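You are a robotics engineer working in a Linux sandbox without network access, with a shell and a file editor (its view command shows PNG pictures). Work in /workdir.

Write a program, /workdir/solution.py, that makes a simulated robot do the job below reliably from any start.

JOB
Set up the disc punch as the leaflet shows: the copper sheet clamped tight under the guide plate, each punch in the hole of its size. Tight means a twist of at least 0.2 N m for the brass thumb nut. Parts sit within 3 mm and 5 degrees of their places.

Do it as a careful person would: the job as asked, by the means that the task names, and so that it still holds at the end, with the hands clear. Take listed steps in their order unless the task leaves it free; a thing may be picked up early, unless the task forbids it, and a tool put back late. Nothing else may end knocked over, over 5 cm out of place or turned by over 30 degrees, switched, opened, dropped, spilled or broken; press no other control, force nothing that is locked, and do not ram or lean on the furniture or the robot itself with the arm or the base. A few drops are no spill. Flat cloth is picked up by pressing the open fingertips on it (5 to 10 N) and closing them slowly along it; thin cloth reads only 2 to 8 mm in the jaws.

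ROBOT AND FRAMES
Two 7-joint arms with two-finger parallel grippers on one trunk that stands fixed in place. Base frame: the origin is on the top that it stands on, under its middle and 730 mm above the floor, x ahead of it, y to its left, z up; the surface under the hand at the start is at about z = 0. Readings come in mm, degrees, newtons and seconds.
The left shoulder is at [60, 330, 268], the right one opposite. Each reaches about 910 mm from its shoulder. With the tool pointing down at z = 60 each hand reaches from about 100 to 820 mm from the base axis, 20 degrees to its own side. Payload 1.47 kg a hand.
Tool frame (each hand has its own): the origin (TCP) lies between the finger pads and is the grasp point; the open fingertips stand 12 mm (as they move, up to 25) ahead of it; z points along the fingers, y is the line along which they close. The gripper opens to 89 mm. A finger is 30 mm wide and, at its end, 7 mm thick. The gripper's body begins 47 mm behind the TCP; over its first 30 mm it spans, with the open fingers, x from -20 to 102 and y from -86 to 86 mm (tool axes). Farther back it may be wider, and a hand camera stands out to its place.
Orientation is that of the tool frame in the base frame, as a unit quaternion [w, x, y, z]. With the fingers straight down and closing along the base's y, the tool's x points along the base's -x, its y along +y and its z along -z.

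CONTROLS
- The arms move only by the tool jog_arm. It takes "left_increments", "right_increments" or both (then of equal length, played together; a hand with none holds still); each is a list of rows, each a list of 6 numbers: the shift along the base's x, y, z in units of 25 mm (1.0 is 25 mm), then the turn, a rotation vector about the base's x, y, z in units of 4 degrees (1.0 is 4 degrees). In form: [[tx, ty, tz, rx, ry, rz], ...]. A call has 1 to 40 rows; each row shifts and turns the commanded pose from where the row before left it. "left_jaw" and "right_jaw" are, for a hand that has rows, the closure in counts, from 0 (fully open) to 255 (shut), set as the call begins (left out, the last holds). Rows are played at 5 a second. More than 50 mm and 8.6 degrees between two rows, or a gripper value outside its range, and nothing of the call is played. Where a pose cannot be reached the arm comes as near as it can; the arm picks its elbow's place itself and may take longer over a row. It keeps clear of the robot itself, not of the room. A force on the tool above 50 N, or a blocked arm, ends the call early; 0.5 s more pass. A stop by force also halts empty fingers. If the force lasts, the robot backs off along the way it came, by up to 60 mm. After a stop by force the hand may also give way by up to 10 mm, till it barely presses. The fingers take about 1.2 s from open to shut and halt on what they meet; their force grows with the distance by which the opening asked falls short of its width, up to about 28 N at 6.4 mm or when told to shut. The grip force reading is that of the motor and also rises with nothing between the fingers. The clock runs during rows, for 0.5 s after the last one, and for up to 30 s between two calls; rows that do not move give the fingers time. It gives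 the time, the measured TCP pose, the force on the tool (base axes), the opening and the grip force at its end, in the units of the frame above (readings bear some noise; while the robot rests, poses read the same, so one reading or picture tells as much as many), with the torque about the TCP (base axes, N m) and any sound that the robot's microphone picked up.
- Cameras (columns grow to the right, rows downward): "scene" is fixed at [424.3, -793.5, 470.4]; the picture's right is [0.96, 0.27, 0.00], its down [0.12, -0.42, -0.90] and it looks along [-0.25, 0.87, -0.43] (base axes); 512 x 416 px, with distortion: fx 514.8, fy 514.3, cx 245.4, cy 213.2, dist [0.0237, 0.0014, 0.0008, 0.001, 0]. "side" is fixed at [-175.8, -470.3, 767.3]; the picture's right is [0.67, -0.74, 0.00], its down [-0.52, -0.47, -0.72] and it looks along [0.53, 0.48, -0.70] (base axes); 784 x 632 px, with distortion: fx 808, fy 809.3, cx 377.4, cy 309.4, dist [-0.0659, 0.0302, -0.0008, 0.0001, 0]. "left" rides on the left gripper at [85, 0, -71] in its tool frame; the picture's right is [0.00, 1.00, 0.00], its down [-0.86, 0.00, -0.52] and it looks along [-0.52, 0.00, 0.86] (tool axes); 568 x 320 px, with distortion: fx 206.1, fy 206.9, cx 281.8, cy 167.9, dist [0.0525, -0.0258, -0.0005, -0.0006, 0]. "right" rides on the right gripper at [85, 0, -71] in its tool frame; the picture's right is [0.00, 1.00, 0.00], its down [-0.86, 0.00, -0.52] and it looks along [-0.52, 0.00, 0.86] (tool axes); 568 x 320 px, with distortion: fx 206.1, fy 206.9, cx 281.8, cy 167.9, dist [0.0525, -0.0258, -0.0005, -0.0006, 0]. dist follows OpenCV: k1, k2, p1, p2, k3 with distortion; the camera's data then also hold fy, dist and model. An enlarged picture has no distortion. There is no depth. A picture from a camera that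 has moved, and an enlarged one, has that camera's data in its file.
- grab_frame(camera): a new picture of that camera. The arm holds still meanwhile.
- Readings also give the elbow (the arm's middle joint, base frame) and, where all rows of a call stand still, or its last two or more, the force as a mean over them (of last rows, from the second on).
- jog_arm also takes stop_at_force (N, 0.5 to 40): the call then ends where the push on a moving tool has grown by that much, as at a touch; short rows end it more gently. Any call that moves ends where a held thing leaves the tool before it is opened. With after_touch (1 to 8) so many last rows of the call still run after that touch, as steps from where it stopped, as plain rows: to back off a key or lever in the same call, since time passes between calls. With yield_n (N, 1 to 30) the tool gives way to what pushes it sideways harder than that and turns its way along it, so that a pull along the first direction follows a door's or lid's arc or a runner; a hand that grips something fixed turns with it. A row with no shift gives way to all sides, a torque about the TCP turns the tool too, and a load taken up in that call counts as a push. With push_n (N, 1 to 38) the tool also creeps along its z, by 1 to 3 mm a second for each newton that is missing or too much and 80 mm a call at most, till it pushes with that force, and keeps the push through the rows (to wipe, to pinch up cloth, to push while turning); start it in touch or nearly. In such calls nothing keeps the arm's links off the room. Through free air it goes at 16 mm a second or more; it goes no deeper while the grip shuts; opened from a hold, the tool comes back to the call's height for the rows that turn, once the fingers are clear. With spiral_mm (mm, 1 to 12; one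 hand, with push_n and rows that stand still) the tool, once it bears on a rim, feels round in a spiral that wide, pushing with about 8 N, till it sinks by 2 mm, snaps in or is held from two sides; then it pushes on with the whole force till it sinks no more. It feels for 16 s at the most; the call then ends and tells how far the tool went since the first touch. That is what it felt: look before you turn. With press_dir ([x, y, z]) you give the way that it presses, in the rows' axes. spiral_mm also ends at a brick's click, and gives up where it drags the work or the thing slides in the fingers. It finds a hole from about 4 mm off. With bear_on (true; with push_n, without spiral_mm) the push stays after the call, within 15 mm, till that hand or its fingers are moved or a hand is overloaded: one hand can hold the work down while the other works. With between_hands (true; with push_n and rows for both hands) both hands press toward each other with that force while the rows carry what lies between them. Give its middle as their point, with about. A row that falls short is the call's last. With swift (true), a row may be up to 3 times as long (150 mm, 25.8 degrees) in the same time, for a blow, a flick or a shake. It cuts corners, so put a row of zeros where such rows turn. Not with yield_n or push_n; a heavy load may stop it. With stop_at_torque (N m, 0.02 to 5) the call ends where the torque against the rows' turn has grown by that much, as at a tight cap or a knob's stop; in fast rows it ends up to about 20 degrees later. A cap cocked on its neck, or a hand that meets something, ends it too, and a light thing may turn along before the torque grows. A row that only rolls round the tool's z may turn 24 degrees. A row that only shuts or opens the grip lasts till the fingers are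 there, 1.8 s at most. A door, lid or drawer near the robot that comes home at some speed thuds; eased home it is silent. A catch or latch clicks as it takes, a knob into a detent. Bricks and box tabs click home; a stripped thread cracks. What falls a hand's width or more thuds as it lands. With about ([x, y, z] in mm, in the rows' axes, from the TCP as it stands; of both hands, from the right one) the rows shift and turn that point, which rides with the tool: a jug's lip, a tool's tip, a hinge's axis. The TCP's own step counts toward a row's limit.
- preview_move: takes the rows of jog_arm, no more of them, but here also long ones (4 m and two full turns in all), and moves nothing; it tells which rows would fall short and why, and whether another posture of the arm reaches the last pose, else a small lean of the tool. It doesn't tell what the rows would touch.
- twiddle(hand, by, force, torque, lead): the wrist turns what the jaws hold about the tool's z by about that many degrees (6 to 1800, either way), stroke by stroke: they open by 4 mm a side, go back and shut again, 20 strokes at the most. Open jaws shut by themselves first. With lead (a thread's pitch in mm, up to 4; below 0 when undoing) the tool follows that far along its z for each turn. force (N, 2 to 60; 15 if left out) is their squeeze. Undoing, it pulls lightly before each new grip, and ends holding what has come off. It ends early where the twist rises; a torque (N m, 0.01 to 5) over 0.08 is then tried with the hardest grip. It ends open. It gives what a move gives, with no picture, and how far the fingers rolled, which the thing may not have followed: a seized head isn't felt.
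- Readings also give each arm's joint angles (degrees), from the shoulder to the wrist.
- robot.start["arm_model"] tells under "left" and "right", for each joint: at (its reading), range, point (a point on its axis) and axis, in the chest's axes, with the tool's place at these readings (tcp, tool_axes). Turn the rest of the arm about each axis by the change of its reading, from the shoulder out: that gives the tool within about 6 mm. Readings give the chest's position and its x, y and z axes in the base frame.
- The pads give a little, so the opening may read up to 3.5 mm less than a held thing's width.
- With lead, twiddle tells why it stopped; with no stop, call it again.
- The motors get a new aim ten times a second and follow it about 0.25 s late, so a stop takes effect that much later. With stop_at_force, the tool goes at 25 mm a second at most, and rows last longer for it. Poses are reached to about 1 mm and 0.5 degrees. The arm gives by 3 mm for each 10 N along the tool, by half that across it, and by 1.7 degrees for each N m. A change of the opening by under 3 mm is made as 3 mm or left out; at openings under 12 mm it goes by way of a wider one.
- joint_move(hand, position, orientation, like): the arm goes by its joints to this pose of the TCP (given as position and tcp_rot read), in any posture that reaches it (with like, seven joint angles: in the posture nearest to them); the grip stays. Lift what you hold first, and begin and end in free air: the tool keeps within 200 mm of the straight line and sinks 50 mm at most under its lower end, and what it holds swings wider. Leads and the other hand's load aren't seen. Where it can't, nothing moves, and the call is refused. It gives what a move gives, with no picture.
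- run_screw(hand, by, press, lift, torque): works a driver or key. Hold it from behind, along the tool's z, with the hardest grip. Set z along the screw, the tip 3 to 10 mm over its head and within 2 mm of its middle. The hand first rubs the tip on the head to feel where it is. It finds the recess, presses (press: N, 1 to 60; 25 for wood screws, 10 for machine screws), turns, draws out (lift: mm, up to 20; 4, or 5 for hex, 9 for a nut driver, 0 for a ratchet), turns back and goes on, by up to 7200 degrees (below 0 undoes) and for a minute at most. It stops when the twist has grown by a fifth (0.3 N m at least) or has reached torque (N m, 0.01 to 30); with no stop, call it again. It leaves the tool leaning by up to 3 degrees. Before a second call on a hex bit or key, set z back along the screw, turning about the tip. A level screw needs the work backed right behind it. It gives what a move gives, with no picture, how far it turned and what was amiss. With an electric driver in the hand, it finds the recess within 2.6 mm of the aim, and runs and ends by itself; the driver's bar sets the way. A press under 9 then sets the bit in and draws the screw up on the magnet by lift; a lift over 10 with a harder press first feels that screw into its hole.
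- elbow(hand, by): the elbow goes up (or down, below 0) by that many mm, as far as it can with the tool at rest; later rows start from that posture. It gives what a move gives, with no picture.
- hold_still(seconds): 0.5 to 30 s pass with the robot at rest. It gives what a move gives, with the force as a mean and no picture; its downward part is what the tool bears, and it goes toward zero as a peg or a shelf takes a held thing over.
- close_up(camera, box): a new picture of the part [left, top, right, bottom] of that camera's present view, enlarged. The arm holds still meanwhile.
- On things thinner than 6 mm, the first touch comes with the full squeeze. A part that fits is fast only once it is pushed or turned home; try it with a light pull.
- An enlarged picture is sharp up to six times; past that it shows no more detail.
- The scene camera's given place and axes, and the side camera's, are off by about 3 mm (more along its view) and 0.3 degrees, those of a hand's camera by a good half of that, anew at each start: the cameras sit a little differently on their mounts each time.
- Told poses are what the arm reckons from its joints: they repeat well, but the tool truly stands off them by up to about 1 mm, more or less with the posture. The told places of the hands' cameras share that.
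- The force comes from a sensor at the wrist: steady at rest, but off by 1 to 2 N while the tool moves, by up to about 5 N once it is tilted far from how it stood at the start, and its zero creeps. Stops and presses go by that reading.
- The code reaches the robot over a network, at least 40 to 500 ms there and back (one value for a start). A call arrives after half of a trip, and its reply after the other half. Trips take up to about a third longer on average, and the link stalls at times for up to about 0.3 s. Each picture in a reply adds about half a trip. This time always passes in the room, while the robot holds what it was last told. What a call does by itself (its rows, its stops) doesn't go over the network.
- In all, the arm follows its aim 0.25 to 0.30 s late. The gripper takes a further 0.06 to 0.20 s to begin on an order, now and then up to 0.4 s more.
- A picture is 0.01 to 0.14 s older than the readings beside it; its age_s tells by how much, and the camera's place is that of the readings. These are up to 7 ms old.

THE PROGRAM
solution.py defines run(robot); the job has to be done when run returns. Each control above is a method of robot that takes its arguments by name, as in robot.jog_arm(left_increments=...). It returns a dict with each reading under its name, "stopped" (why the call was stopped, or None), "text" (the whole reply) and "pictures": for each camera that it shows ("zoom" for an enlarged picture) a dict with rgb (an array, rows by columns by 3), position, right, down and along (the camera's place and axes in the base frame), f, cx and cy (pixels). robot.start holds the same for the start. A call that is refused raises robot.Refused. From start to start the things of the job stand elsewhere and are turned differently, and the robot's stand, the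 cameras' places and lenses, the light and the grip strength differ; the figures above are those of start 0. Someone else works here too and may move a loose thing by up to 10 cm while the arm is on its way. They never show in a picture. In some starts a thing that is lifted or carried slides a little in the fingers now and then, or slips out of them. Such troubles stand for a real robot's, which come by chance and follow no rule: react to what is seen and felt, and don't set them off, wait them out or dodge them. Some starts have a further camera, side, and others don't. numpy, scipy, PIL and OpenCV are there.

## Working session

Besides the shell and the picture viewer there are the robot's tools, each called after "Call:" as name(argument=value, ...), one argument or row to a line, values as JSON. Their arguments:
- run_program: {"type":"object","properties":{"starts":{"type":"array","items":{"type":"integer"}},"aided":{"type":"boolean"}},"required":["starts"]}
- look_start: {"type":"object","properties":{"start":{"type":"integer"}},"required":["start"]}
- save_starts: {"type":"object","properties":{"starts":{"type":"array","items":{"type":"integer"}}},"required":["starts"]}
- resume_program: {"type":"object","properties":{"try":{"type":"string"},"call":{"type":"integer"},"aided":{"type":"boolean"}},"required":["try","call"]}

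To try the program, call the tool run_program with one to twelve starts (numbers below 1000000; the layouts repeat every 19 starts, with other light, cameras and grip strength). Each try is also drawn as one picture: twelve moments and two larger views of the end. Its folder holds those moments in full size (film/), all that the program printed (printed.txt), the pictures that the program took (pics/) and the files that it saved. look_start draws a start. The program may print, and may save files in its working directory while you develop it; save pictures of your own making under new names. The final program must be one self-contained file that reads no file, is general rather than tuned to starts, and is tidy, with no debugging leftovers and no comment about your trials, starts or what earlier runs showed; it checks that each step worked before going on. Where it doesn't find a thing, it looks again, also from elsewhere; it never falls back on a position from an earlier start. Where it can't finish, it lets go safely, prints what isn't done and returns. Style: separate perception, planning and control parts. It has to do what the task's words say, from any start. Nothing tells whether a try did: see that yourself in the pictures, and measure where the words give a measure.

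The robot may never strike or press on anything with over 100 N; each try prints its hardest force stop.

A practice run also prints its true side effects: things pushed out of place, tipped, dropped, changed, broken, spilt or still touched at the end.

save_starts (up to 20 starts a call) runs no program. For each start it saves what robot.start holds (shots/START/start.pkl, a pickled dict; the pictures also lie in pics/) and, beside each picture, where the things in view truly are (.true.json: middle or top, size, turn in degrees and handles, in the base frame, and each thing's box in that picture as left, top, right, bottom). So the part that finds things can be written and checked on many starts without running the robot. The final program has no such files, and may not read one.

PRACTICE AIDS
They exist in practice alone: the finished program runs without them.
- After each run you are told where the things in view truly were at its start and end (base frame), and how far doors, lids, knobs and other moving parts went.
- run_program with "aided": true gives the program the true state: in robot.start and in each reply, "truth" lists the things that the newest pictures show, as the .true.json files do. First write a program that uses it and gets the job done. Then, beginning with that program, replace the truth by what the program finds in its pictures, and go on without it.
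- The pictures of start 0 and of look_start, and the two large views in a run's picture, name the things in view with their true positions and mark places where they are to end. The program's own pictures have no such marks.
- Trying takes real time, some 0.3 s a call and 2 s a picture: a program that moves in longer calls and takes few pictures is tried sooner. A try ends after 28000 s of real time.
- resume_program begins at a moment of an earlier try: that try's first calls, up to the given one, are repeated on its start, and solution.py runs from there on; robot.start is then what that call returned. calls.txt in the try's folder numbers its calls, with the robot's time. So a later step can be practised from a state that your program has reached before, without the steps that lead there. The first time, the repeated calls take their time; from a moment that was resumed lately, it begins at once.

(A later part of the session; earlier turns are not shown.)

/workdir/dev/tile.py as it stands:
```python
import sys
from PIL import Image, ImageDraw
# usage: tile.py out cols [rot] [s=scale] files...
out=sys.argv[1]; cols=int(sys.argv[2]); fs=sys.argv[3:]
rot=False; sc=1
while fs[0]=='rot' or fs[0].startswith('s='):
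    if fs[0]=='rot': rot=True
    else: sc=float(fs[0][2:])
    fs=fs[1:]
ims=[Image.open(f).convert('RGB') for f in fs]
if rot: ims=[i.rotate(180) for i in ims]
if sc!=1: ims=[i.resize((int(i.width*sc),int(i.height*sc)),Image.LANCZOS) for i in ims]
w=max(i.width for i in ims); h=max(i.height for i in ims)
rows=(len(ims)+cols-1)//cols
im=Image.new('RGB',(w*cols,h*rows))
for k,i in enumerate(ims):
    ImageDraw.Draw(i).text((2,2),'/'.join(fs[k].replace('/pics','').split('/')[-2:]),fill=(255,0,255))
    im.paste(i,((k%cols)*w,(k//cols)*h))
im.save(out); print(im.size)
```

Call:
run_program(
  starts=[13],
  aided=true,
)

```text
start 13: the program ran to its end; ended at 51 s after 51 calls; force stops 1, the hardest at 50 N; side effects: none; picture: runs/013_start13/film.png
truly, at the start (base frame, mm): copper sheet middle [132.0, 65.0, 17.0], turned -79.0 degrees; guide plate middle [230.0, 84.0, 21.0], turned -79.0 degrees; ten millimetre punch middle [265.0, -342.0, 35.0], turned -66.0 degrees; twelve millimetre punch middle [295.0, -407.0, 35.0], turned -66.0 degrees; fourteen millimetre punch middle [280.0, -374.0, 35.0], turned -66.0 degrees; sixteen millimetre punch middle [120.0, -261.0, 30.0], turned -62.0 degrees; nineteen millimetre punch middle [172.0, -446.0, 30.0], turned -130.0 degrees; twenty-two millimetre punch middle [165.0, -205.0, 30.0], turned 80.0 degrees; twenty-five millimetre punch middle [337.0, -67.0, 30.0], turned -170.0 degrees; brass thumb nut middle [39.0, -98.0, 9.0], turned -167.0 degrees; brass thumb nut middle [163.0, -127.0, 9.0], turned 96.0 degrees; punch leaflet middle [482.0, -148.0, 133.0], turned -90.0 degrees; purple t-shirt middle [47.0, -665.0, 24.0], its own corners (two of the hem, then the upper outer ends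) [[2.0, -643.0, 5.0], [34.0, -647.0, 6.0], [-15.0, -634.0, 7.0], [77.0, -719.0, 5.0]], the middle of its top edge [54.0, -596.0, 6.0], 28% lying open; shirt tray middle [140.0, -656.0, 20.0], turned -90.0 degrees; blue t-shirt middle [238.0, -648.0, 27.0], its own corners (two of the hem, then the upper outer ends) [[287.0, -593.0, 39.0], [288.0, -744.0, 6.0], [142.0, -663.0, 5.0], [270.0, -574.0, 31.0]], the middle of its top edge [283.0, -582.0, 6.0], 25% lying open; plate rest middle [181.0, 75.0, 8.0], turned -79.0 degrees
truly, at the end (base frame, mm): copper sheet middle [132.0, 65.0, 17.0], turned -79.0 degrees; guide plate middle [230.0, 84.0, 21.0], turned -79.0 degrees; ten millimetre punch middle [265.0, -342.0, 35.0], turned -66.0 degrees; twelve millimetre punch middle [295.0, -407.0, 35.0], turned -66.0 degrees; fourteen millimetre punch middle [280.0, -374.0, 35.0], turned -66.0 degrees; sixteen millimetre punch middle [120.0, -261.0, 30.0], turned -62.0 degrees; nineteen millimetre punch middle [172.0, -446.0, 30.0], turned -130.0 degrees; twenty-two millimetre punch middle [165.0, -205.0, 30.0], turned 80.0 degrees; twenty-five millimetre punch middle [337.0, -67.0, 30.0], turned -170.0 degrees; brass thumb nut middle [39.0, -98.0, 9.0], turned -167.0 degrees; brass thumb nut middle [163.0, -127.0, 9.0], turned 96.0 degrees; punch leaflet middle [482.0, -148.0, 133.0], turned -90.0 degrees; blue t-shirt middle [238.0, -648.0, 27.0], its own corners (two of the hem, then the upper outer ends) [[287.0, -593.0, 39.0], [288.0, -744.0, 6.0], [142.0, -663.0, 5.0], [270.0, -574.0, 31.0]], the middle of its top edge [283.0, -582.0, 6.0], 25% lying open; shirt tray middle [140.0, -656.0, 20.0], turned -90.0 degrees; plate rest middle [181.0, 75.0, 8.0], turned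 -79.0 degrees; purple t-shirt middle [47.0, -665.0, 24.0], its own corners (two of the hem, then the upper outer ends) [[2.0, -643.0, 5.0], [34.0, -647.0, 6.0], [-15.0, -634.0, 7.0], [77.0, -719.0, 5.0]], the middle of its top edge [54.0, -596.0, 6.0], 28% lying open
left 4.8 [521.3 181.4 391. ] [24.7, 2.6, -6.9, 87.1, -0.1, 90.1, -99.9] stopped (left hand): the force on the tool passed its limit at 50 N (the readings are from after the stop); the commanded pose is now the measured one
right 9.2 [ 389.5 -329.4  379.6] [-0.5, -27.7, 0.6, 118.2, 0.0, 89.5, -90.3] None
[ 299.8 -465.2  329.9] [-132.2, -84.8, 37.2, 126.9, 47.4, 125.8, 174.1] None
[ 381.  -399.8  330.5] [-150.6, -102.1, 23.3, 115.2, 63.3, 154.5, 175.6] None
[ 270.2 -304.7  330. ] [-133.7, -104.6, 15.6, 127.7, 34.8, 153.3, 163.7] None
[ 313.9 -278.8  329.8] [-152.5, -107.9, 5.5, 116.9, 29.3, 169.6, 144.3] None
[ 300.1 -237.4  329.6] [-146.6, -108.0, 3.9, 116.3, 23.5, 171.0, 145.1] None
[ 300.2 -237.6  329.6] [-146.6, -108.0, 4.0, 116.3, 23.5, 171.0, 145.1] None
right 35.5 [ 183.5 -668.8  379.7] [-72.2, -21.9, 1.8, 113.7, 0.6, 88.1, -0.6] None
left 37.2 [369.7 217.5 380.1] [26.8, -27.9, -5.0, 118.2, -2.1, 89.5, -67.8] None
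[270.4 235.  330.3] [26.8, -49.0, -1.5, 139.0, -1.1, 90.2, -63.9] None
[400.2 154.4 329.9] [27.8, -18.7, -0.2, 119.1, -0.4, 79.6, -62.6] None
[260.   74.9 329.7] [34.8, -31.3, 12.7, 128.3, 6.9, 82.3, -45.0] None
[400.1  -5.1 329.9] [31.4, -0.5, 13.0, 100.8, 0.3, 79.5, -45.5] None
[280.1 -84.6 329.4] [39.3, -1.8, 22.3, 102.1, 0.7, 79.8, -28.6] None
[(319, 568, 3), (319, 568, 3), (319, 568, 3)]
```

```bash
cd /workdir; ls runs/013_start13/pics | grep png | tr '\n' ' '
```

```text
000_left.png 000_right.png 000_scene.png 000_side.png 009_zoom.png 010_zoom.png 011_zoom.png 014_zoom.png 015_zoom.png 016_zoom.png 018_zoom.png 019_zoom.png 020_zoom.png 023_zoom.png 024_zoom.png 025_zoom.png 027_zoom.png 028_zoom.png 029_zoom.png 031_zoom.png 032_zoom.png 033_zoom.png 038_zoom.png 039_zoom.png 040_zoom.png 043_zoom.png 044_zoom.png 045_zoom.png 047_zoom.png 048_zoom.png 049_zoom.png 052_zoom.png 053_zoom.png 054_zoom.png 056_zoom.png 057_zoom.png 058_zoom.png 
```

```bash
cd /workdir; ls runs/013_start13/film; f=$(ls runs/013_start13/film/* | sed -n 2,3p); python dev/tile.py v/a.png 2 $f runs/013_start13/pics/0{47,48,52,56}_zoom.png
```

```text
00_0s.png
01_9s.png
02_9s.png
03_16s.png
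04_22s.png
05_27s.png
06_27s.png
07_35s.png
08_42s.png
09_47s.png
10_47s.png
11_51s.png
(1280, 1200)
```

View /workdir/v/a.png

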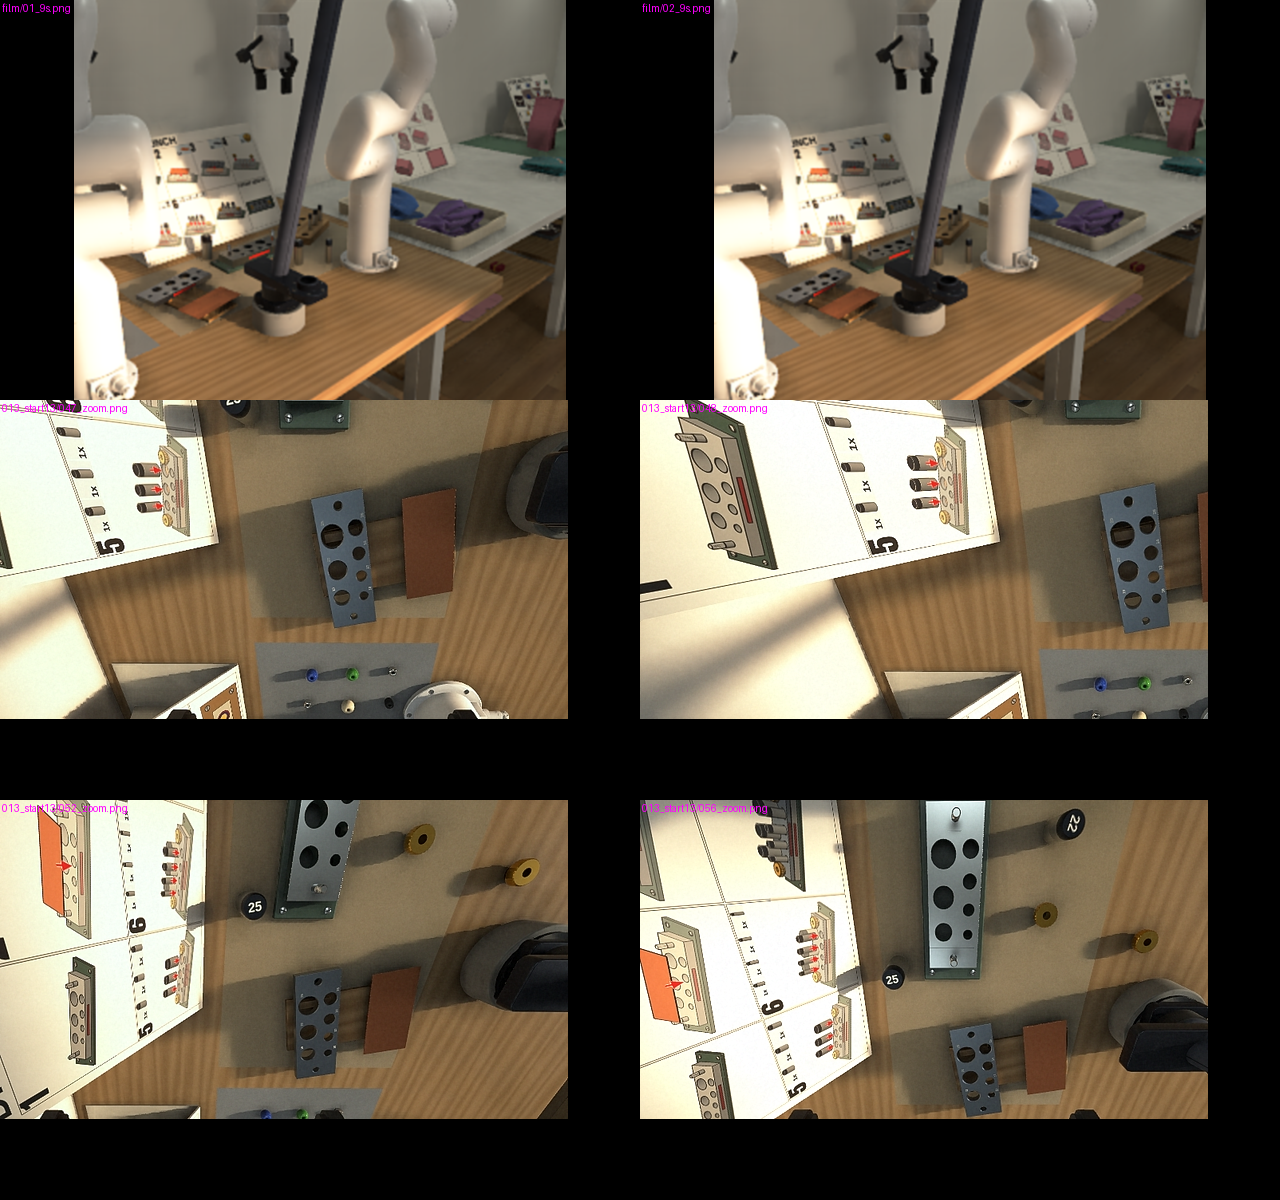

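```bash
cd /workdir
cat > src/00_head.py <<'E'
"""Sets up the disc punch: sheet, guide plate, two thumb nuts, seven punches.

Lengths are in mm and angles in degrees. A pose is a 4 x 4 matrix in the base frame.
"""
import itertools
from dataclasses import dataclass, field
from functools import cached_property

import cv2
import numpy as np
from scipy import ndimage
from scipy.spatial.transform import Rotation

# ======================================================================================
# Geometry
# ======================================================================================

UP = np.array([0.0, 0.0, 1.0])


def pose(at=(0, 0, 0), turn=(0, 0, 0)):
    """The pose at a point, turned by a rotation vector."""
    result = np.eye(4)
    result[:3, :3] = Rotation.from_rotvec(np.array(turn, float), degrees=True).as_matrix()
    result[:3, 3] = at
    return result


def level(at, yaw=0.0):
    return pose(at, (0, 0, yaw))


def shifted(frame, shift):
    result = frame.copy()
    result[:3, 3] += shift
    return result


def apply(frame, points):
    return np.asarray(points) @ frame[:3, :3].T + frame[:3, 3]


def inverse(frame):
    return np.linalg.inv(frame)


def origin(frame):
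    return frame[:3, 3]


def turn_of(frame):
    return Rotation.from_matrix(frame[:3, :3]).as_rotvec(degrees=True)


def bearing(vector):
    return float(np.degrees(np.arctan2(vector[1], vector[0])))


def yaw_of(frame):
    return bearing(frame[:, 0])


def tilt_of(frame):
    return float(np.degrees(np.arccos(np.clip(frame[2, 2], -1, 1))))


def direction(degrees):
    return np.array([np.cos(np.radians(degrees)), np.sin(np.radians(degrees)), 0.0])


def wrapped(degrees):
    return (degrees + 180) % 360 - 180


def length(vectors):
    return np.linalg.norm(vectors, axis=-1)


def unit(vectors):
    return vectors / (length(vectors)[..., None] + 1e-9)


def tool_pose(at, heading, pitch=0.0, roll=0.0):
    """Fingers down, with the hand camera looking along the heading; pitch raises the camera."""
    return level(at, heading) @ pose(turn=(0, 180, 0)) @ pose(turn=(roll, pitch, 0))


def tool_angles(frame):
    """Heading, pitch and roll of a tool pose."""
    quaternion = Rotation.from_matrix(frame[:3, :3] * [-1, 1, -1]).as_quat()
    heading = wrapped(2 * np.degrees(np.arctan2(quaternion[2], quaternion[3])))
    roll, pitch, _ = turn_of(inverse(tool_pose((0, 0, 0), heading)) @ frame)
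    return heading, pitch, roll


E
cat > dev/survey0.py <<'E'
import pickle
SHOULDERS = {"left": np.array([60.0, 330.0, 0.0]), "right": np.array([60.0, -330.0, 0.0])}
def arm_coordinates(hand, frame):
    offset = origin(frame) - SHOULDERS[hand]
    heading, pitch, roll = tool_angles(frame)
    return np.array([length(offset[:2]), bearing(offset), offset[2], (heading - bearing(offset)) % 360, pitch, roll])
def arm_pose(hand, reach, swing, height, wrist=180, pitch=0, roll=0):
    return tool_pose(SHOULDERS[hand] + reach * direction(swing) + height * UP, swing + wrist, pitch, roll)
class Arm:
    def __init__(s,robot,hand): s.robot=robot; s.hand=hand; s.side=1 if hand=='left' else -1; s.take(robot.start)
    def take(s,r):
        q=r[s.hand+'_tcp_rot']; s.T=pose(r[s.hand+'_position'],Rotation.from_quat([*q[1:],q[0]]).as_rotvec(degrees=True)); s.j=r[s.hand+'_joint angles']
        if r['stopped']: print('STOP',r['stopped'])
    def coords(s):
        c=arm_coordinates(s.hand,s.T); c[3]+=360*round((180+s.side*s.j[6]-c[3])/360); return c
    def go(s,b):
        a=s.coords(); d=np.array(b)-a
        n=int(max(np.hypot(np.hypot(d[0],d[2]),np.radians(d[1])*max(a[0],b[0]))/35,np.hypot(d[1]+d[3],d[4])/7.5))+1
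        P=[arm_pose(s.hand,*c) for c in np.linspace(a,b,n+1)]
        rows=[[*((origin(q)-origin(p))/25).tolist(),*(turn_of(q@inverse(p))/4).tolist()] for p,q in zip(P,P[1:])]+[[0]*6]
        for i in range(0,len(rows),40): s.take(s.robot.jog_arm(**{s.hand+'_increments':rows[i:i+40]}))
    def home(s):
        c=s.coords(); s.go([300,c[1],350,c[3],0,0]); s.go([300,s.side*50,350,180,0,0])
        T=arm_pose(s.hand,300,s.side*50,350); q=Rotation.from_matrix(T[:3,:3]).as_quat()
        s.take(s.robot.joint_move(hand=s.hand,position=origin(T).tolist(),orientation=[q[3],*q[:3]],like=[-50,-30,0,125,0,85,0]))
def run(robot):
    L=Arm(robot,'left'); R=Arm(robot,'right'); log=[]
    L.home(); R.home()
    for a,S in ((R,[(320,-380),(400,-300),(320,-220),(400,-140),(250,-60),(400,20)]),(L,[(270,150),(400,70),(250,-10),(400,-90),(280,-170)])):
        for x,y in S:
            a.go(arm_coordinates(a.hand,tool_pose((x,y+85*a.side,330),90*a.side)))
            c=282+a.side*(x-300)*206/343
            r=robot.close_up(camera=a.hand,box=[int(c-178),0,int(c+178),200]); log.append((a.hand,a.T,r['pictures']['zoom'],r.get('truth')))
        print(np.round(a.j))
        if a is R: a.go([300,-50,350,180,0,0])
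    pickle.dump(log,open('log.pkl','wb'))
E
cat src/00_head.py dev/survey0.py > solution.py
```

```text
(no output)
```

Call:
run_program(
  starts=[13,11,8,14,6,4,2,16],
  aided=true,
)

```text
start 13: the program ran to its end; ended at 52 s after 29 calls; force stops 0; side effects: none; picture: runs/014_start13/film.png
truly, at the start (base frame, mm): copper sheet middle [132.0, 65.0, 17.0], turned -79.0 degrees; guide plate middle [230.0, 84.0, 21.0], turned -79.0 degrees; ten millimetre punch middle [265.0, -342.0, 35.0], turned -66.0 degrees; twelve millimetre punch middle [295.0, -407.0, 35.0], turned -66.0 degrees; fourteen millimetre punch middle [280.0, -374.0, 35.0], turned -66.0 degrees; sixteen millimetre punch middle [120.0, -261.0, 30.0], turned -62.0 degrees; nineteen millimetre punch middle [172.0, -446.0, 30.0], turned -130.0 degrees; twenty-two millimetre punch middle [165.0, -205.0, 30.0], turned 80.0 degrees; twenty-five millimetre punch middle [337.0, -67.0, 30.0], turned -170.0 degrees; brass thumb nut middle [39.0, -98.0, 9.0], turned -167.0 degrees; brass thumb nut middle [163.0, -127.0, 9.0], turned 96.0 degrees; punch leaflet middle [482.0, -148.0, 133.0], turned -90.0 degrees; purple t-shirt middle [47.0, -665.0, 24.0], its own corners (two of the hem, then the upper outer ends) [[2.0, -643.0, 5.0], [34.0, -647.0, 6.0], [-15.0, -634.0, 7.0], [77.0, -719.0, 5.0]], the middle of its top edge [54.0, -596.0, 6.0], 28% lying open; shirt tray middle [140.0, -656.0, 20.0], turned -90.0 degrees; blue t-shirt middle [238.0, -648.0, 27.0], its own corners (two of the hem, then the upper outer ends) [[287.0, -593.0, 39.0], [288.0, -744.0, 6.0], [142.0, -663.0, 5.0], [270.0, -574.0, 31.0]], the middle of its top edge [283.0, -582.0, 6.0],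 25% lying open; plate rest middle [181.0, 75.0, 8.0], turned -79.0 degrees
truly, at the end (base frame, mm): copper sheet middle [132.0, 65.0, 17.0], turned -79.0 degrees; guide plate middle [230.0, 84.0, 21.0], turned -79.0 degrees; ten millimetre punch middle [265.0, -342.0, 35.0], turned -66.0 degrees; twelve millimetre punch middle [295.0, -407.0, 35.0], turned -66.0 degrees; fourteen millimetre punch middle [280.0, -374.0, 35.0], turned -66.0 degrees; sixteen millimetre punch middle [120.0, -261.0, 30.0], turned -62.0 degrees; nineteen millimetre punch middle [172.0, -446.0, 30.0], turned -130.0 degrees; twenty-two millimetre punch middle [165.0, -205.0, 30.0], turned 80.0 degrees; twenty-five millimetre punch middle [337.0, -67.0, 30.0], turned -170.0 degrees; brass thumb nut middle [39.0, -98.0, 9.0], turned -167.0 degrees; brass thumb nut middle [163.0, -127.0, 9.0], turned 96.0 degrees; punch leaflet middle [482.0, -148.0, 133.0], turned -90.0 degrees; blue t-shirt middle [238.0, -648.0, 27.0], its own corners (two of the hem, then the upper outer ends) [[287.0, -593.0, 39.0], [288.0, -744.0, 6.0], [142.0, -663.0, 5.0], [270.0, -574.0, 31.0]], the middle of its top edge [283.0, -582.0, 6.0], 25% lying open; shirt tray middle [140.0, -656.0, 20.0], turned -90.0 degrees; plate rest middle [181.0, 75.0, 8.0], turned -79.0 degrees; purple t-shirt middle [47.0, -665.0, 24.0], its own corners (two of the hem, then the upper outer ends) [[2.0, -643.0, 5.0], [34.0, -647.0, 6.0], [-15.0, -634.0, 7.0], [77.0, -719.0, 5.0]], the middle of its top edge [54.0, -596.0, 6.0], 28% lying open
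[  2. -11.  33. 110.   6.  80. -58.]
[ 13.  -2.  48. 102.   2.  80. -29.]

start 11: the program ran to its end; ended at 50 s after 29 calls; force stops 0; side effects: none; picture: runs/014_start11/film.png
truly, at the start (base frame, mm): copper sheet middle [162.0, 174.0, 17.0], turned -82.0 degrees; guide plate middle [261.0, 188.0, 21.0], turned -82.0 degrees; ten millimetre punch middle [203.0, -285.0, 35.0], turned -85.0 degrees; twelve millimetre punch middle [209.0, -357.0, 35.0], turned -85.0 degrees; fourteen millimetre punch middle [206.0, -321.0, 35.0], turned -85.0 degrees; sixteen millimetre punch middle [344.0, -113.0, 30.0], turned -92.0 degrees; nineteen millimetre punch middle [161.0, -51.0, 30.0], turned -96.0 degrees; twenty-two millimetre punch middle [143.0, -276.0, 30.0], turned -152.0 degrees; twenty-five millimetre punch middle [204.0, -167.0, 30.0], turned -25.0 degrees; brass thumb nut middle [83.0, -131.0, 9.0], turned 167.0 degrees; brass thumb nut middle [346.0, -336.0, 9.0], turned -13.0 degrees; punch leaflet middle [482.0, -48.0, 133.0], turned -90.0 degrees; blue t-shirt middle [238.0, -548.0, 27.0], its own corners (two of the hem, then the upper outer ends) [[286.0, -493.0, 39.0], [288.0, -644.0, 6.0], [142.0, -563.0, 5.0], [269.0, -474.0, 31.0]], the middle of its top edge [283.0, -482.0, 6.0], 25% lying open; shirt tray middle [140.0, -556.0, 20.0], turned -90.0 degrees; plate rest middle [211.0, 181.0, 8.0], turned -82.0 degrees; punch stand middle [228.0, -301.0, 10.0], turned -85.0 degrees
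truly, at the end (base frame, mm): copper sheet middle [162.0, 174.0, 17.0], turned -82.0 degrees; guide plate middle [261.0, 188.0, 21.0], turned -82.0 degrees; ten millimetre punch middle [203.0, -285.0, 35.0], turned -85.0 degrees; twelve millimetre punch middle [209.0, -357.0, 35.0], turned -85.0 degrees; fourteen millimetre punch middle [206.0, -321.0, 35.0], turned -85.0 degrees; sixteen millimetre punch middle [344.0, -113.0, 30.0], turned -92.0 degrees; nineteen millimetre punch middle [161.0, -51.0, 30.0], turned -96.0 degrees; twenty-two millimetre punch middle [143.0, -276.0, 30.0], turned -152.0 degrees; twenty-five millimetre punch middle [204.0, -167.0, 30.0], turned -25.0 degrees; brass thumb nut middle [83.0, -131.0, 9.0], turned 167.0 degrees; brass thumb nut middle [346.0, -336.0, 9.0], turned -13.0 degrees; punch leaflet middle [482.0, -48.0, 133.0], turned -90.0 degrees; blue t-shirt middle [238.0, -548.0, 27.0], its own corners (two of the hem, then the upper outer ends) [[286.0, -493.0, 39.0], [288.0, -644.0, 6.0], [142.0, -563.0, 5.0], [269.0, -474.0, 31.0]], the middle of its top edge [283.0, -482.0, 6.0], 25% lying open; shirt tray middle [140.0, -556.0, 20.0], turned -90.0 degrees; purple t-shirt middle [46.0, -565.0, 24.0], its own corners (two of the hem, then the upper outer ends) [[2.0, -543.0, 5.0], [34.0, -547.0, 6.0], [-16.0, -534.0, 7.0], [77.0, -619.0, 5.0]], the middle of its top edge [54.0, -496.0, 6.0], 28% lying open; punch stand middle [228.0, -301.0, 10.0], turned -85.0 degrees
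[  2. -11.  32. 110.   6.  79. -57.]
[ 13.  -3.  48. 102.   2.  80. -30.]

start 8: the program ran to its end; ended at 52 s after 29 calls; force stops 0; side effects: none; picture: runs/014_start8/film.png
truly, at the start (base frame, mm): copper sheet middle [210.0, 194.0, 17.0], turned -82.0 degrees; guide plate middle [309.0, 208.0, 21.0], turned -82.0 degrees; ten millimetre punch middle [300.0, -232.0, 35.0], turned -98.0 degrees; twelve millimetre punch middle [290.0, -303.0, 35.0], turned -98.0 degrees; fourteen millimetre punch middle [295.0, -268.0, 35.0], turned -98.0 degrees; sixteen millimetre punch middle [186.0, -140.0, 30.0], turned 34.0 degrees; nineteen millimetre punch middle [197.0, -302.0, 30.0], turned 130.0 degrees; twenty-two millimetre punch middle [82.0, -203.0, 30.0], turned -26.0 degrees; twenty-five millimetre punch middle [86.0, -71.0, 30.0], turned 170.0 degrees; brass thumb nut middle [202.0, -39.0, 9.0], turned 171.0 degrees; brass thumb nut middle [201.0, 25.0, 9.0], turned 110.0 degrees; punch leaflet middle [516.0, -64.0, 133.0], turned -86.0 degrees; blue t-shirt middle [288.0, -548.0, 27.0], its own corners (two of the hem, then the upper outer ends) [[337.0, -493.0, 39.0], [338.0, -644.0, 6.0], [192.0, -563.0, 5.0], [320.0, -474.0, 31.0]], the middle of its top edge [333.0, -482.0, 6.0], 25% lying open; plate rest middle [259.0, 201.0, 8.0], turned -82.0 degrees; punch stand middle [322.0, -253.0, 10.0], turned -98.0 degrees; shirt tray middle [190.0, -556.0, 20.0], turned -90.0 degrees
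truly, at the end (base frame, mm): copper sheet middle [210.0, 194.0, 17.0], turned -82.0 degrees; guide plate middle [309.0, 208.0, 21.0], turned -82.0 degrees; ten millimetre punch middle [300.0, -232.0, 35.0], turned -98.0 degrees; twelve millimetre punch middle [290.0, -303.0, 35.0], turned -98.0 degrees; fourteen millimetre punch middle [295.0, -268.0, 35.0], turned -98.0 degrees; sixteen millimetre punch middle [186.0, -140.0, 30.0], turned 34.0 degrees; nineteen millimetre punch middle [197.0, -302.0, 30.0], turned 130.0 degrees; twenty-two millimetre punch middle [82.0, -203.0, 30.0], turned -26.0 degrees; twenty-five millimetre punch middle [86.0, -71.0, 30.0], turned 170.0 degrees; brass thumb nut middle [202.0, -39.0, 9.0], turned 171.0 degrees; brass thumb nut middle [201.0, 25.0, 9.0], turned 110.0 degrees; blue t-shirt middle [288.0, -548.0, 27.0], its own corners (two of the hem, then the upper outer ends) [[337.0, -493.0, 39.0], [338.0, -644.0, 6.0], [192.0, -563.0, 5.0], [320.0, -474.0, 31.0]], the middle of its top edge [333.0, -482.0, 6.0], 25% lying open; punch leaflet middle [516.0, -64.0, 133.0], turned -86.0 degrees; shirt tray middle [190.0, -556.0, 20.0], turned -90.0 degrees; purple t-shirt middle [97.0, -565.0, 24.0], its own corners (two of the hem, then the upper outer ends) [[52.0, -543.0, 5.0], [84.0, -547.0, 6.0], [35.0, -534.0, 7.0], [127.0, -619.0, 5.0]], the middle of its top edge [104.0, -496.0, 6.0], 28% lying open; punch stand middle [322.0, -253.0, 10.0], turned -98.0 degrees
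[  1. -11.  33. 110.   6.  79. -58.]
[ 13.  -3.  48. 102.   2.  80. -30.]

start 14: the program ran to its end; ended at 55 s after 29 calls; force stops 0; side effects: none; picture: runs/014_start14/film.png
truly, at the start (base frame, mm): copper sheet middle [307.0, 224.0, 17.0], turned -101.0 degrees; guide plate middle [406.0, 206.0, 21.0], turned -101.0 degrees; ten millimetre punch middle [370.0, -251.0, 35.0], turned -87.0 degrees; twelve millimetre punch middle [374.0, -323.0, 35.0], turned -87.0 degrees; fourteen millimetre punch middle [372.0, -287.0, 35.0], turned -87.0 degrees; sixteen millimetre punch middle [516.0, -260.0, 30.0], turned -34.0 degrees; nineteen millimetre punch middle [571.0, -226.0, 30.0], turned -73.0 degrees; twenty-two millimetre punch middle [185.0, -230.0, 30.0], turned 70.0 degrees; twenty-five millimetre punch middle [283.0, -189.0, 30.0], turned 135.0 degrees; brass thumb nut middle [294.0, 46.0, 9.0], turned 150.0 degrees; brass thumb nut middle [299.0, -328.0, 9.0], turned -55.0 degrees; punch leaflet middle [572.0, 42.0, 133.0], turned -89.0 degrees; punch stand middle [395.0, -268.0, 10.0], turned -87.0 degrees; blue t-shirt middle [388.0, -548.0, 27.0], its own corners (two of the hem, then the upper outer ends) [[437.0, -493.0, 39.0], [438.0, -644.0, 6.0], [292.0, -563.0, 5.0], [420.0, -474.0, 31.0]], the middle of its top edge [433.0, -482.0, 6.0], 25% lying open; plate rest middle [357.0, 215.0, 8.0], turned -101.0 degrees; shirt tray middle [290.0, -556.0, 20.0], turned -90.0 degrees
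truly, at the end (base frame, mm): copper sheet middle [307.0, 224.0, 17.0], turned -101.0 degrees; guide plate middle [406.0, 206.0, 21.0], turned -101.0 degrees; ten millimetre punch middle [370.0, -251.0, 35.0], turned -87.0 degrees; twelve millimetre punch middle [374.0, -323.0, 35.0], turned -87.0 degrees; fourteen millimetre punch middle [372.0, -287.0, 35.0], turned -87.0 degrees; sixteen millimetre punch middle [516.0, -260.0, 30.0], turned -34.0 degrees; nineteen millimetre punch middle [571.0, -226.0, 30.0], turned -73.0 degrees; twenty-two millimetre punch middle [185.0, -230.0, 30.0], turned 70.0 degrees; twenty-five millimetre punch middle [283.0, -189.0, 30.0], turned 135.0 degrees; brass thumb nut middle [294.0, 46.0, 9.0], turned 150.0 degrees; brass thumb nut middle [299.0, -328.0, 9.0], turned -55.0 degrees; purple t-shirt middle [197.0, -565.0, 24.0], its own corners (two of the hem, then the upper outer ends) [[152.0, -543.0, 5.0], [184.0, -547.0, 6.0], [135.0, -534.0, 7.0], [227.0, -619.0, 5.0]], the middle of its top edge [204.0, -496.0, 6.0], 28% lying open; shirt tray middle [290.0, -556.0, 20.0], turned -90.0 degrees; blue t-shirt middle [388.0, -548.0, 27.0], its own corners (two of the hem, then the upper outer ends) [[437.0, -493.0, 39.0], [438.0, -644.0, 6.0], [292.0, -563.0, 5.0], [420.0, -474.0, 31.0]], the middle of its top edge [433.0, -482.0, 6.0], 25% lying open; punch stand middle [395.0, -268.0, 10.0], turned -87.0 degrees; punch leaflet middle [572.0, 42.0, 133.0], turned -89.0 degrees
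[  1. -12.  33. 110.   6.  79. -58.]
[ 11.  -3.  49. 102.   2.  80. -30.]

start 6: the program ran to its end; ended at 48 s after 29 calls; force stops 0; side effects: none; picture: runs/014_start6/film.png
truly, at the start (base frame, mm): copper sheet middle [276.0, 67.0, 17.0], turned -77.0 degrees; guide plate middle [374.0, 89.0, 21.0], turned -77.0 degrees; ten millimetre punch middle [297.0, -363.0, 35.0], turned -89.0 degrees; twelve millimetre punch middle [298.0, -435.0, 35.0], turned -89.0 degrees; fourteen millimetre punch middle [297.0, -399.0, 35.0], turned -89.0 degrees; sixteen millimetre punch middle [193.0, -161.0, 30.0], turned 18.0 degrees; nineteen millimetre punch middle [407.0, -345.0, 30.0], turned -22.0 degrees; twenty-two millimetre punch middle [227.0, -350.0, 30.0], turned 146.0 degrees; twenty-five millimetre punch middle [184.0, -460.0, 30.0], turned -118.0 degrees; brass thumb nut middle [225.0, -110.0, 9.0], turned 92.0 degrees; brass thumb nut middle [286.0, -248.0, 9.0], turned -91.0 degrees; purple t-shirt middle [147.0, -665.0, 24.0], its own corners (two of the hem, then the upper outer ends) [[102.0, -643.0, 5.0], [134.0, -647.0, 6.0], [85.0, -634.0, 7.0], [177.0, -719.0, 5.0]], the middle of its top edge [154.0, -596.0, 6.0], 28% lying open; plate rest middle [325.0, 78.0, 8.0], turned -77.0 degrees; shirt tray middle [240.0, -656.0, 20.0], turned -90.0 degrees; blue t-shirt middle [338.0, -648.0, 27.0], its own corners (two of the hem, then the upper outer ends) [[387.0, -593.0, 39.0], [388.0, -744.0, 6.0], [242.0, -663.0, 5.0], [370.0, -574.0, 31.0]], the middle of its top edge [383.0, -582.0, 6.0], 25% lying open; punch leaflet middle [572.0, -231.0, 133.0], turned -89.0 degrees
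truly, at the end (base frame, mm): copper sheet middle [276.0, 67.0, 17.0], turned -77.0 degrees; guide plate middle [374.0, 89.0, 21.0], turned -77.0 degrees; ten millimetre punch middle [297.0, -363.0, 35.0], turned -89.0 degrees; twelve millimetre punch middle [298.0, -435.0, 35.0], turned -89.0 degrees; fourteen millimetre punch middle [297.0, -399.0, 35.0], turned -89.0 degrees; sixteen millimetre punch middle [193.0, -161.0, 30.0], turned 18.0 degrees; nineteen millimetre punch middle [407.0, -345.0, 30.0], turned -22.0 degrees; twenty-two millimetre punch middle [227.0, -350.0, 30.0], turned 146.0 degrees; twenty-five millimetre punch middle [184.0, -460.0, 30.0], turned -118.0 degrees; brass thumb nut middle [225.0, -110.0, 9.0], turned 92.0 degrees; brass thumb nut middle [286.0, -248.0, 9.0], turned -91.0 degrees; blue t-shirt middle [338.0, -648.0, 27.0], its own corners (two of the hem, then the upper outer ends) [[387.0, -593.0, 39.0], [388.0, -744.0, 6.0], [242.0, -663.0, 5.0], [370.0, -574.0, 31.0]], the middle of its top edge [383.0, -582.0, 6.0], 25% lying open; shirt tray middle [240.0, -656.0, 20.0], turned -90.0 degrees; purple t-shirt middle [147.0, -665.0, 24.0], its own corners (two of the hem, then the upper outer ends) [[102.0, -643.0, 5.0], [134.0, -647.0, 6.0], [85.0, -634.0, 7.0], [177.0, -719.0, 5.0]], the middle of its top edge [154.0, -596.0, 6.0], 28% lying open; plate rest middle [325.0, 78.0, 8.0], turned -77.0 degrees; punch stand middle [321.0, -380.0, 10.0], turned -89.0 degrees
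[  1. -11.  33. 110.   6.  79. -57.]
[ 13.  -3.  48. 103.   3.  79. -30.]

start 4: the program ran to its end; ended at 61 s after 29 calls; force stops 0; side effects: none; picture: runs/014_start4/film.png
truly, at the start (base frame, mm): copper sheet middle [184.0, 202.0, 17.0], turned -122.0 degrees; guide plate middle [269.0, 150.0, 21.0], turned -122.0 degrees; ten millimetre punch middle [297.0, -272.0, 35.0], turned -80.0 degrees; twelve millimetre punch middle [310.0, -342.0, 35.0], turned -80.0 degrees; fourteen millimetre punch middle [304.0, -307.0, 35.0], turned -80.0 degrees; sixteen millimetre punch middle [173.0, 54.0, 30.0], turned -75.0 degrees; nineteen millimetre punch middle [400.0, -65.0, 30.0], turned -77.0 degrees; twenty-two millimetre punch middle [104.0, -28.0, 30.0], turned -32.0 degrees; twenty-five millimetre punch middle [197.0, -126.0, 30.0], turned 25.0 degrees; brass thumb nut middle [134.0, -108.0, 9.0], turned -103.0 degrees; brass thumb nut middle [377.0, 81.0, 9.0], turned -116.0 degrees; punch leaflet middle [531.0, -32.0, 133.0], turned -91.0 degrees; punch stand middle [324.0, -285.0, 10.0], turned -80.0 degrees; plate rest middle [227.0, 176.0, 8.0], turned -122.0 degrees; blue barrel bead middle [325.0, 353.0, 9.0], turned -90.0 degrees; green round bead middle [263.0, 352.0, 8.0], turned -90.0 degrees
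truly, at the end (base frame, mm): copper sheet middle [184.0, 202.0, 17.0], turned -122.0 degrees; guide plate middle [269.0, 150.0, 21.0], turned -122.0 degrees; ten millimetre punch middle [297.0, -272.0, 35.0], turned -80.0 degrees; twelve millimetre punch middle [310.0, -342.0, 35.0], turned -80.0 degrees; fourteen millimetre punch middle [304.0, -307.0, 35.0], turned -80.0 degrees; sixteen millimetre punch middle [173.0, 54.0, 30.0], turned -75.0 degrees; nineteen millimetre punch middle [400.0, -65.0, 30.0], turned -77.0 degrees; twenty-two millimetre punch middle [104.0, -28.0, 30.0], turned -32.0 degrees; twenty-five millimetre punch middle [197.0, -126.0, 30.0], turned 25.0 degrees; brass thumb nut middle [134.0, -108.0, 9.0], turned -103.0 degrees; brass thumb nut middle [377.0, 81.0, 9.0], turned -116.0 degrees; blue t-shirt middle [288.0, -548.0, 27.0], its own corners (two of the hem, then the upper outer ends) [[337.0, -493.0, 39.0], [338.0, -644.0, 6.0], [192.0, -563.0, 5.0], [320.0, -474.0, 31.0]], the middle of its top edge [333.0, -482.0, 6.0], 25% lying open; shirt tray middle [190.0, -556.0, 20.0], turned -90.0 degrees; punch leaflet middle [531.0, -32.0, 133.0], turned -91.0 degrees; purple t-shirt middle [97.0, -565.0, 24.0], its own corners (two of the hem, then the upper outer ends) [[52.0, -543.0, 5.0], [84.0, -547.0, 6.0], [35.0, -534.0, 7.0], [127.0, -619.0, 5.0]], the middle of its top edge [104.0, -496.0, 6.0], 28% lying open; punch stand middle [324.0, -285.0, 10.0], turned -80.0 degrees
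[  1. -11.  33. 110.   6.  80. -58.]
[ 13.  -3.  48. 103.   3.  79. -30.]

start 2: the program ran to its end; ended at 58 s after 29 calls; force stops 0; side effects: none; picture: runs/014_start2/film.png
truly, at the start (base frame, mm): copper sheet middle [275.0, 139.0, 17.0], turned -101.0 degrees; guide plate middle [373.0, 120.0, 21.0], turned -101.0 degrees; ten millimetre punch middle [230.0, -246.0, 35.0], turned -88.0 degrees; twelve millimetre punch middle [232.0, -318.0, 35.0], turned -88.0 degrees; fourteen millimetre punch middle [231.0, -282.0, 35.0], turned -88.0 degrees; sixteen millimetre punch middle [391.0, -69.0, 30.0], turned -53.0 degrees; nineteen millimetre punch middle [104.0, -183.0, 30.0], turned 70.0 degrees; twenty-two millimetre punch middle [202.0, -60.0, 30.0], turned -33.0 degrees; twenty-five millimetre punch middle [387.0, -118.0, 30.0], turned 84.0 degrees; brass thumb nut middle [395.0, -261.0, 9.0], turned -96.0 degrees; brass thumb nut middle [71.0, 73.0, 9.0], turned 17.0 degrees; punch leaflet middle [532.0, -48.0, 133.0], turned -90.0 degrees; plate rest middle [324.0, 130.0, 8.0], turned -101.0 degrees; blue t-shirt middle [288.0, -548.0, 27.0], its own corners (two of the hem, then the upper outer ends) [[337.0, -493.0, 39.0], [338.0, -644.0, 6.0], [192.0, -563.0, 5.0], [320.0, -474.0, 31.0]], the middle of its top edge [333.0, -482.0, 6.0], 25% lying open; punch stand middle [254.0, -263.0, 10.0], turned -88.0 degrees; shirt tray middle [190.0, -556.0, 20.0], turned -90.0 degrees
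truly, at the end (base frame, mm): copper sheet middle [275.0, 139.0, 17.0], turned -101.0 degrees; guide plate middle [373.0, 120.0, 21.0], turned -101.0 degrees; ten millimetre punch middle [230.0, -246.0, 35.0], turned -88.0 degrees; twelve millimetre punch middle [232.0, -318.0, 35.0], turned -88.0 degrees; fourteen millimetre punch middle [231.0, -282.0, 35.0], turned -88.0 degrees; sixteen millimetre punch middle [391.0, -69.0, 30.0], turned -53.0 degrees; nineteen millimetre punch middle [104.0, -183.0, 30.0], turned 70.0 degrees; twenty-two millimetre punch middle [202.0, -60.0, 30.0], turned -33.0 degrees; twenty-five millimetre punch middle [387.0, -118.0, 30.0], turned 84.0 degrees; brass thumb nut middle [395.0, -261.0, 9.0], turned -96.0 degrees; brass thumb nut middle [71.0, 73.0, 9.0], turned 17.0 degrees; blue t-shirt middle [288.0, -548.0, 27.0], its own corners (two of the hem, then the upper outer ends) [[337.0, -493.0, 39.0], [338.0, -644.0, 6.0], [192.0, -563.0, 5.0], [320.0, -474.0, 31.0]], the middle of its top edge [333.0, -482.0, 6.0], 25% lying open; shirt tray middle [190.0, -556.0, 20.0], turned -90.0 degrees; punch leaflet middle [532.0, -48.0, 133.0], turned -90.0 degrees; purple t-shirt middle [97.0, -565.0, 24.0], its own corners (two of the hem, then the upper outer ends) [[52.0, -543.0, 5.0], [84.0, -547.0, 6.0], [35.0, -534.0, 7.0], [127.0, -619.0, 5.0]], the middle of its top edge [104.0, -496.0, 6.0], 28% lying open; punch stand middle [254.0, -263.0, 10.0], turned -88.0 degrees
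[  2. -11.  32. 110.   6.  79. -58.]
[ 13.  -3.  48. 102.   2.  80. -30.]

start 16: the program ran to its end; ended at 53 s after 29 calls; force stops 0; side effects: none; picture: runs/014_start16/film.png
truly, at the start (base frame, mm): copper sheet middle [360.0, 147.0, 17.0], turned -94.0 degrees; guide plate middle [460.0, 141.0, 21.0], turned -94.0 degrees; ten millimetre punch middle [426.0, -315.0, 35.0], turned -81.0 degrees; twelve millimetre punch middle [437.0, -387.0, 35.0], turned -81.0 degrees; fourteen millimetre punch middle [431.0, -351.0, 35.0], turned -81.0 degrees; sixteen millimetre punch middle [403.0, 27.0, 30.0], turned 29.0 degrees; nineteen millimetre punch middle [366.0, -354.0, 30.0], turned -123.0 degrees; twenty-two millimetre punch middle [316.0, 22.0, 30.0], turned 13.0 degrees; twenty-five millimetre punch middle [183.0, -91.0, 30.0], turned -66.0 degrees; brass thumb nut middle [253.0, -165.0, 9.0], turned -140.0 degrees; brass thumb nut middle [295.0, -40.0, 9.0], turned 150.0 degrees; punch stand middle [452.0, -329.0, 10.0], turned -81.0 degrees; blue t-shirt middle [388.0, -598.0, 27.0], its own corners (two of the hem, then the upper outer ends) [[437.0, -543.0, 39.0], [438.0, -694.0, 6.0], [292.0, -613.0, 5.0], [420.0, -524.0, 31.0]], the middle of its top edge [433.0, -532.0, 6.0], 25% lying open; shirt tray middle [290.0, -606.0, 20.0], turned -90.0 degrees; purple t-shirt middle [197.0, -615.0, 24.0], its own corners (two of the hem, then the upper outer ends) [[152.0, -593.0, 5.0], [184.0, -597.0, 6.0], [135.0, -584.0, 7.0], [227.0, -669.0, 5.0]], the middle of its top edge [204.0, -546.0, 6.0], 28% lying open; plate rest middle [410.0, 144.0, 8.0], turned -94.0 degrees
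truly, at the end (base frame, mm): copper sheet middle [360.0, 147.0, 17.0], turned -94.0 degrees; guide plate middle [460.0, 141.0, 21.0], turned -94.0 degrees; ten millimetre punch middle [426.0, -315.0, 35.0], turned -81.0 degrees; twelve millimetre punch middle [437.0, -387.0, 35.0], turned -81.0 degrees; fourteen millimetre punch middle [431.0, -351.0, 35.0], turned -81.0 degrees; sixteen millimetre punch middle [403.0, 27.0, 30.0], turned 29.0 degrees; nineteen millimetre punch middle [366.0, -354.0, 30.0], turned -123.0 degrees; twenty-two millimetre punch middle [316.0, 22.0, 30.0], turned 13.0 degrees; twenty-five millimetre punch middle [183.0, -91.0, 30.0], turned -66.0 degrees; brass thumb nut middle [253.0, -165.0, 9.0], turned -140.0 degrees; brass thumb nut middle [295.0, -40.0, 9.0], turned 150.0 degrees; purple t-shirt middle [197.0, -615.0, 24.0], its own corners (two of the hem, then the upper outer ends) [[152.0, -593.0, 5.0], [184.0, -597.0, 6.0], [135.0, -584.0, 7.0], [227.0, -669.0, 5.0]], the middle of its top edge [204.0, -546.0, 6.0], 28% lying open; shirt tray middle [290.0, -606.0, 20.0], turned -90.0 degrees; blue t-shirt middle [388.0, -598.0, 27.0], its own corners (two of the hem, then the upper outer ends) [[437.0, -543.0, 39.0], [438.0, -694.0, 6.0], [292.0, -613.0, 5.0], [420.0, -524.0, 31.0]], the middle of its top edge [433.0, -532.0, 6.0], 25% lying open; plate rest middle [410.0, 144.0, 8.0], turned -94.0 degrees; punch leaflet middle [632.0, -98.0, 133.0], turned -90.0 degrees
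[  1. -11.  33. 110.   6.  80. -57.]
[ 13.  -3.  48. 102.   2.  80. -30.]
```

```bash
cd /workdir; cat > dev/look1.py <<'E'
import sys,pickle,numpy as np,cv2,warnings
warnings.simplefilter('ignore')
def ortho(p,z,s=1.0):
    X,Y=np.meshgrid(np.arange(620,0,-s),np.arange(300,-520,-s),indexing='ij')
    R=np.array([p['right'],p['down'],p['along']]).T
    d=(np.stack([X,Y,0*X+z],-1)-p['position'])@R
    u=(p['cx']+p['f']*d[...,0]/d[...,2]).astype('f4'); v=(p['cy']+p['f']*d[...,1]/d[...,2]).astype('f4')
    return cv2.remap(p['rgb'].astype('f4'),u,v,cv2.INTER_LINEAR,borderValue=(np.nan,)*3)
ims=[]
for r in sys.argv[2:]:
    log=pickle.load(open(f'runs/{r}/log.pkl','rb'))
    ims.append(np.nan_to_num(np.nanmedian([ortho(l[2],float(sys.argv[1]),1.3) for l in log],0)))
cv2.imwrite('v/a.png',np.vstack([np.hstack(ims[i:i+2]) for i in range(0,len(ims),2)])[...,::-1])
E
python dev/look1.py 62 014_start{13,11,14,6}; python dev/tile.py v/b.png 2 $(for s in 11 14 6 4; do ls runs/014_start$s/pics/*zoom.png | sed -n '3p;9p'; done)
```

```text
(1136, 1276)[ WARN:0@3.239] global loadsave.cpp:1063 imwrite_ Unsupported depth image for selected encoder is fallbacked to CV_8U.
```

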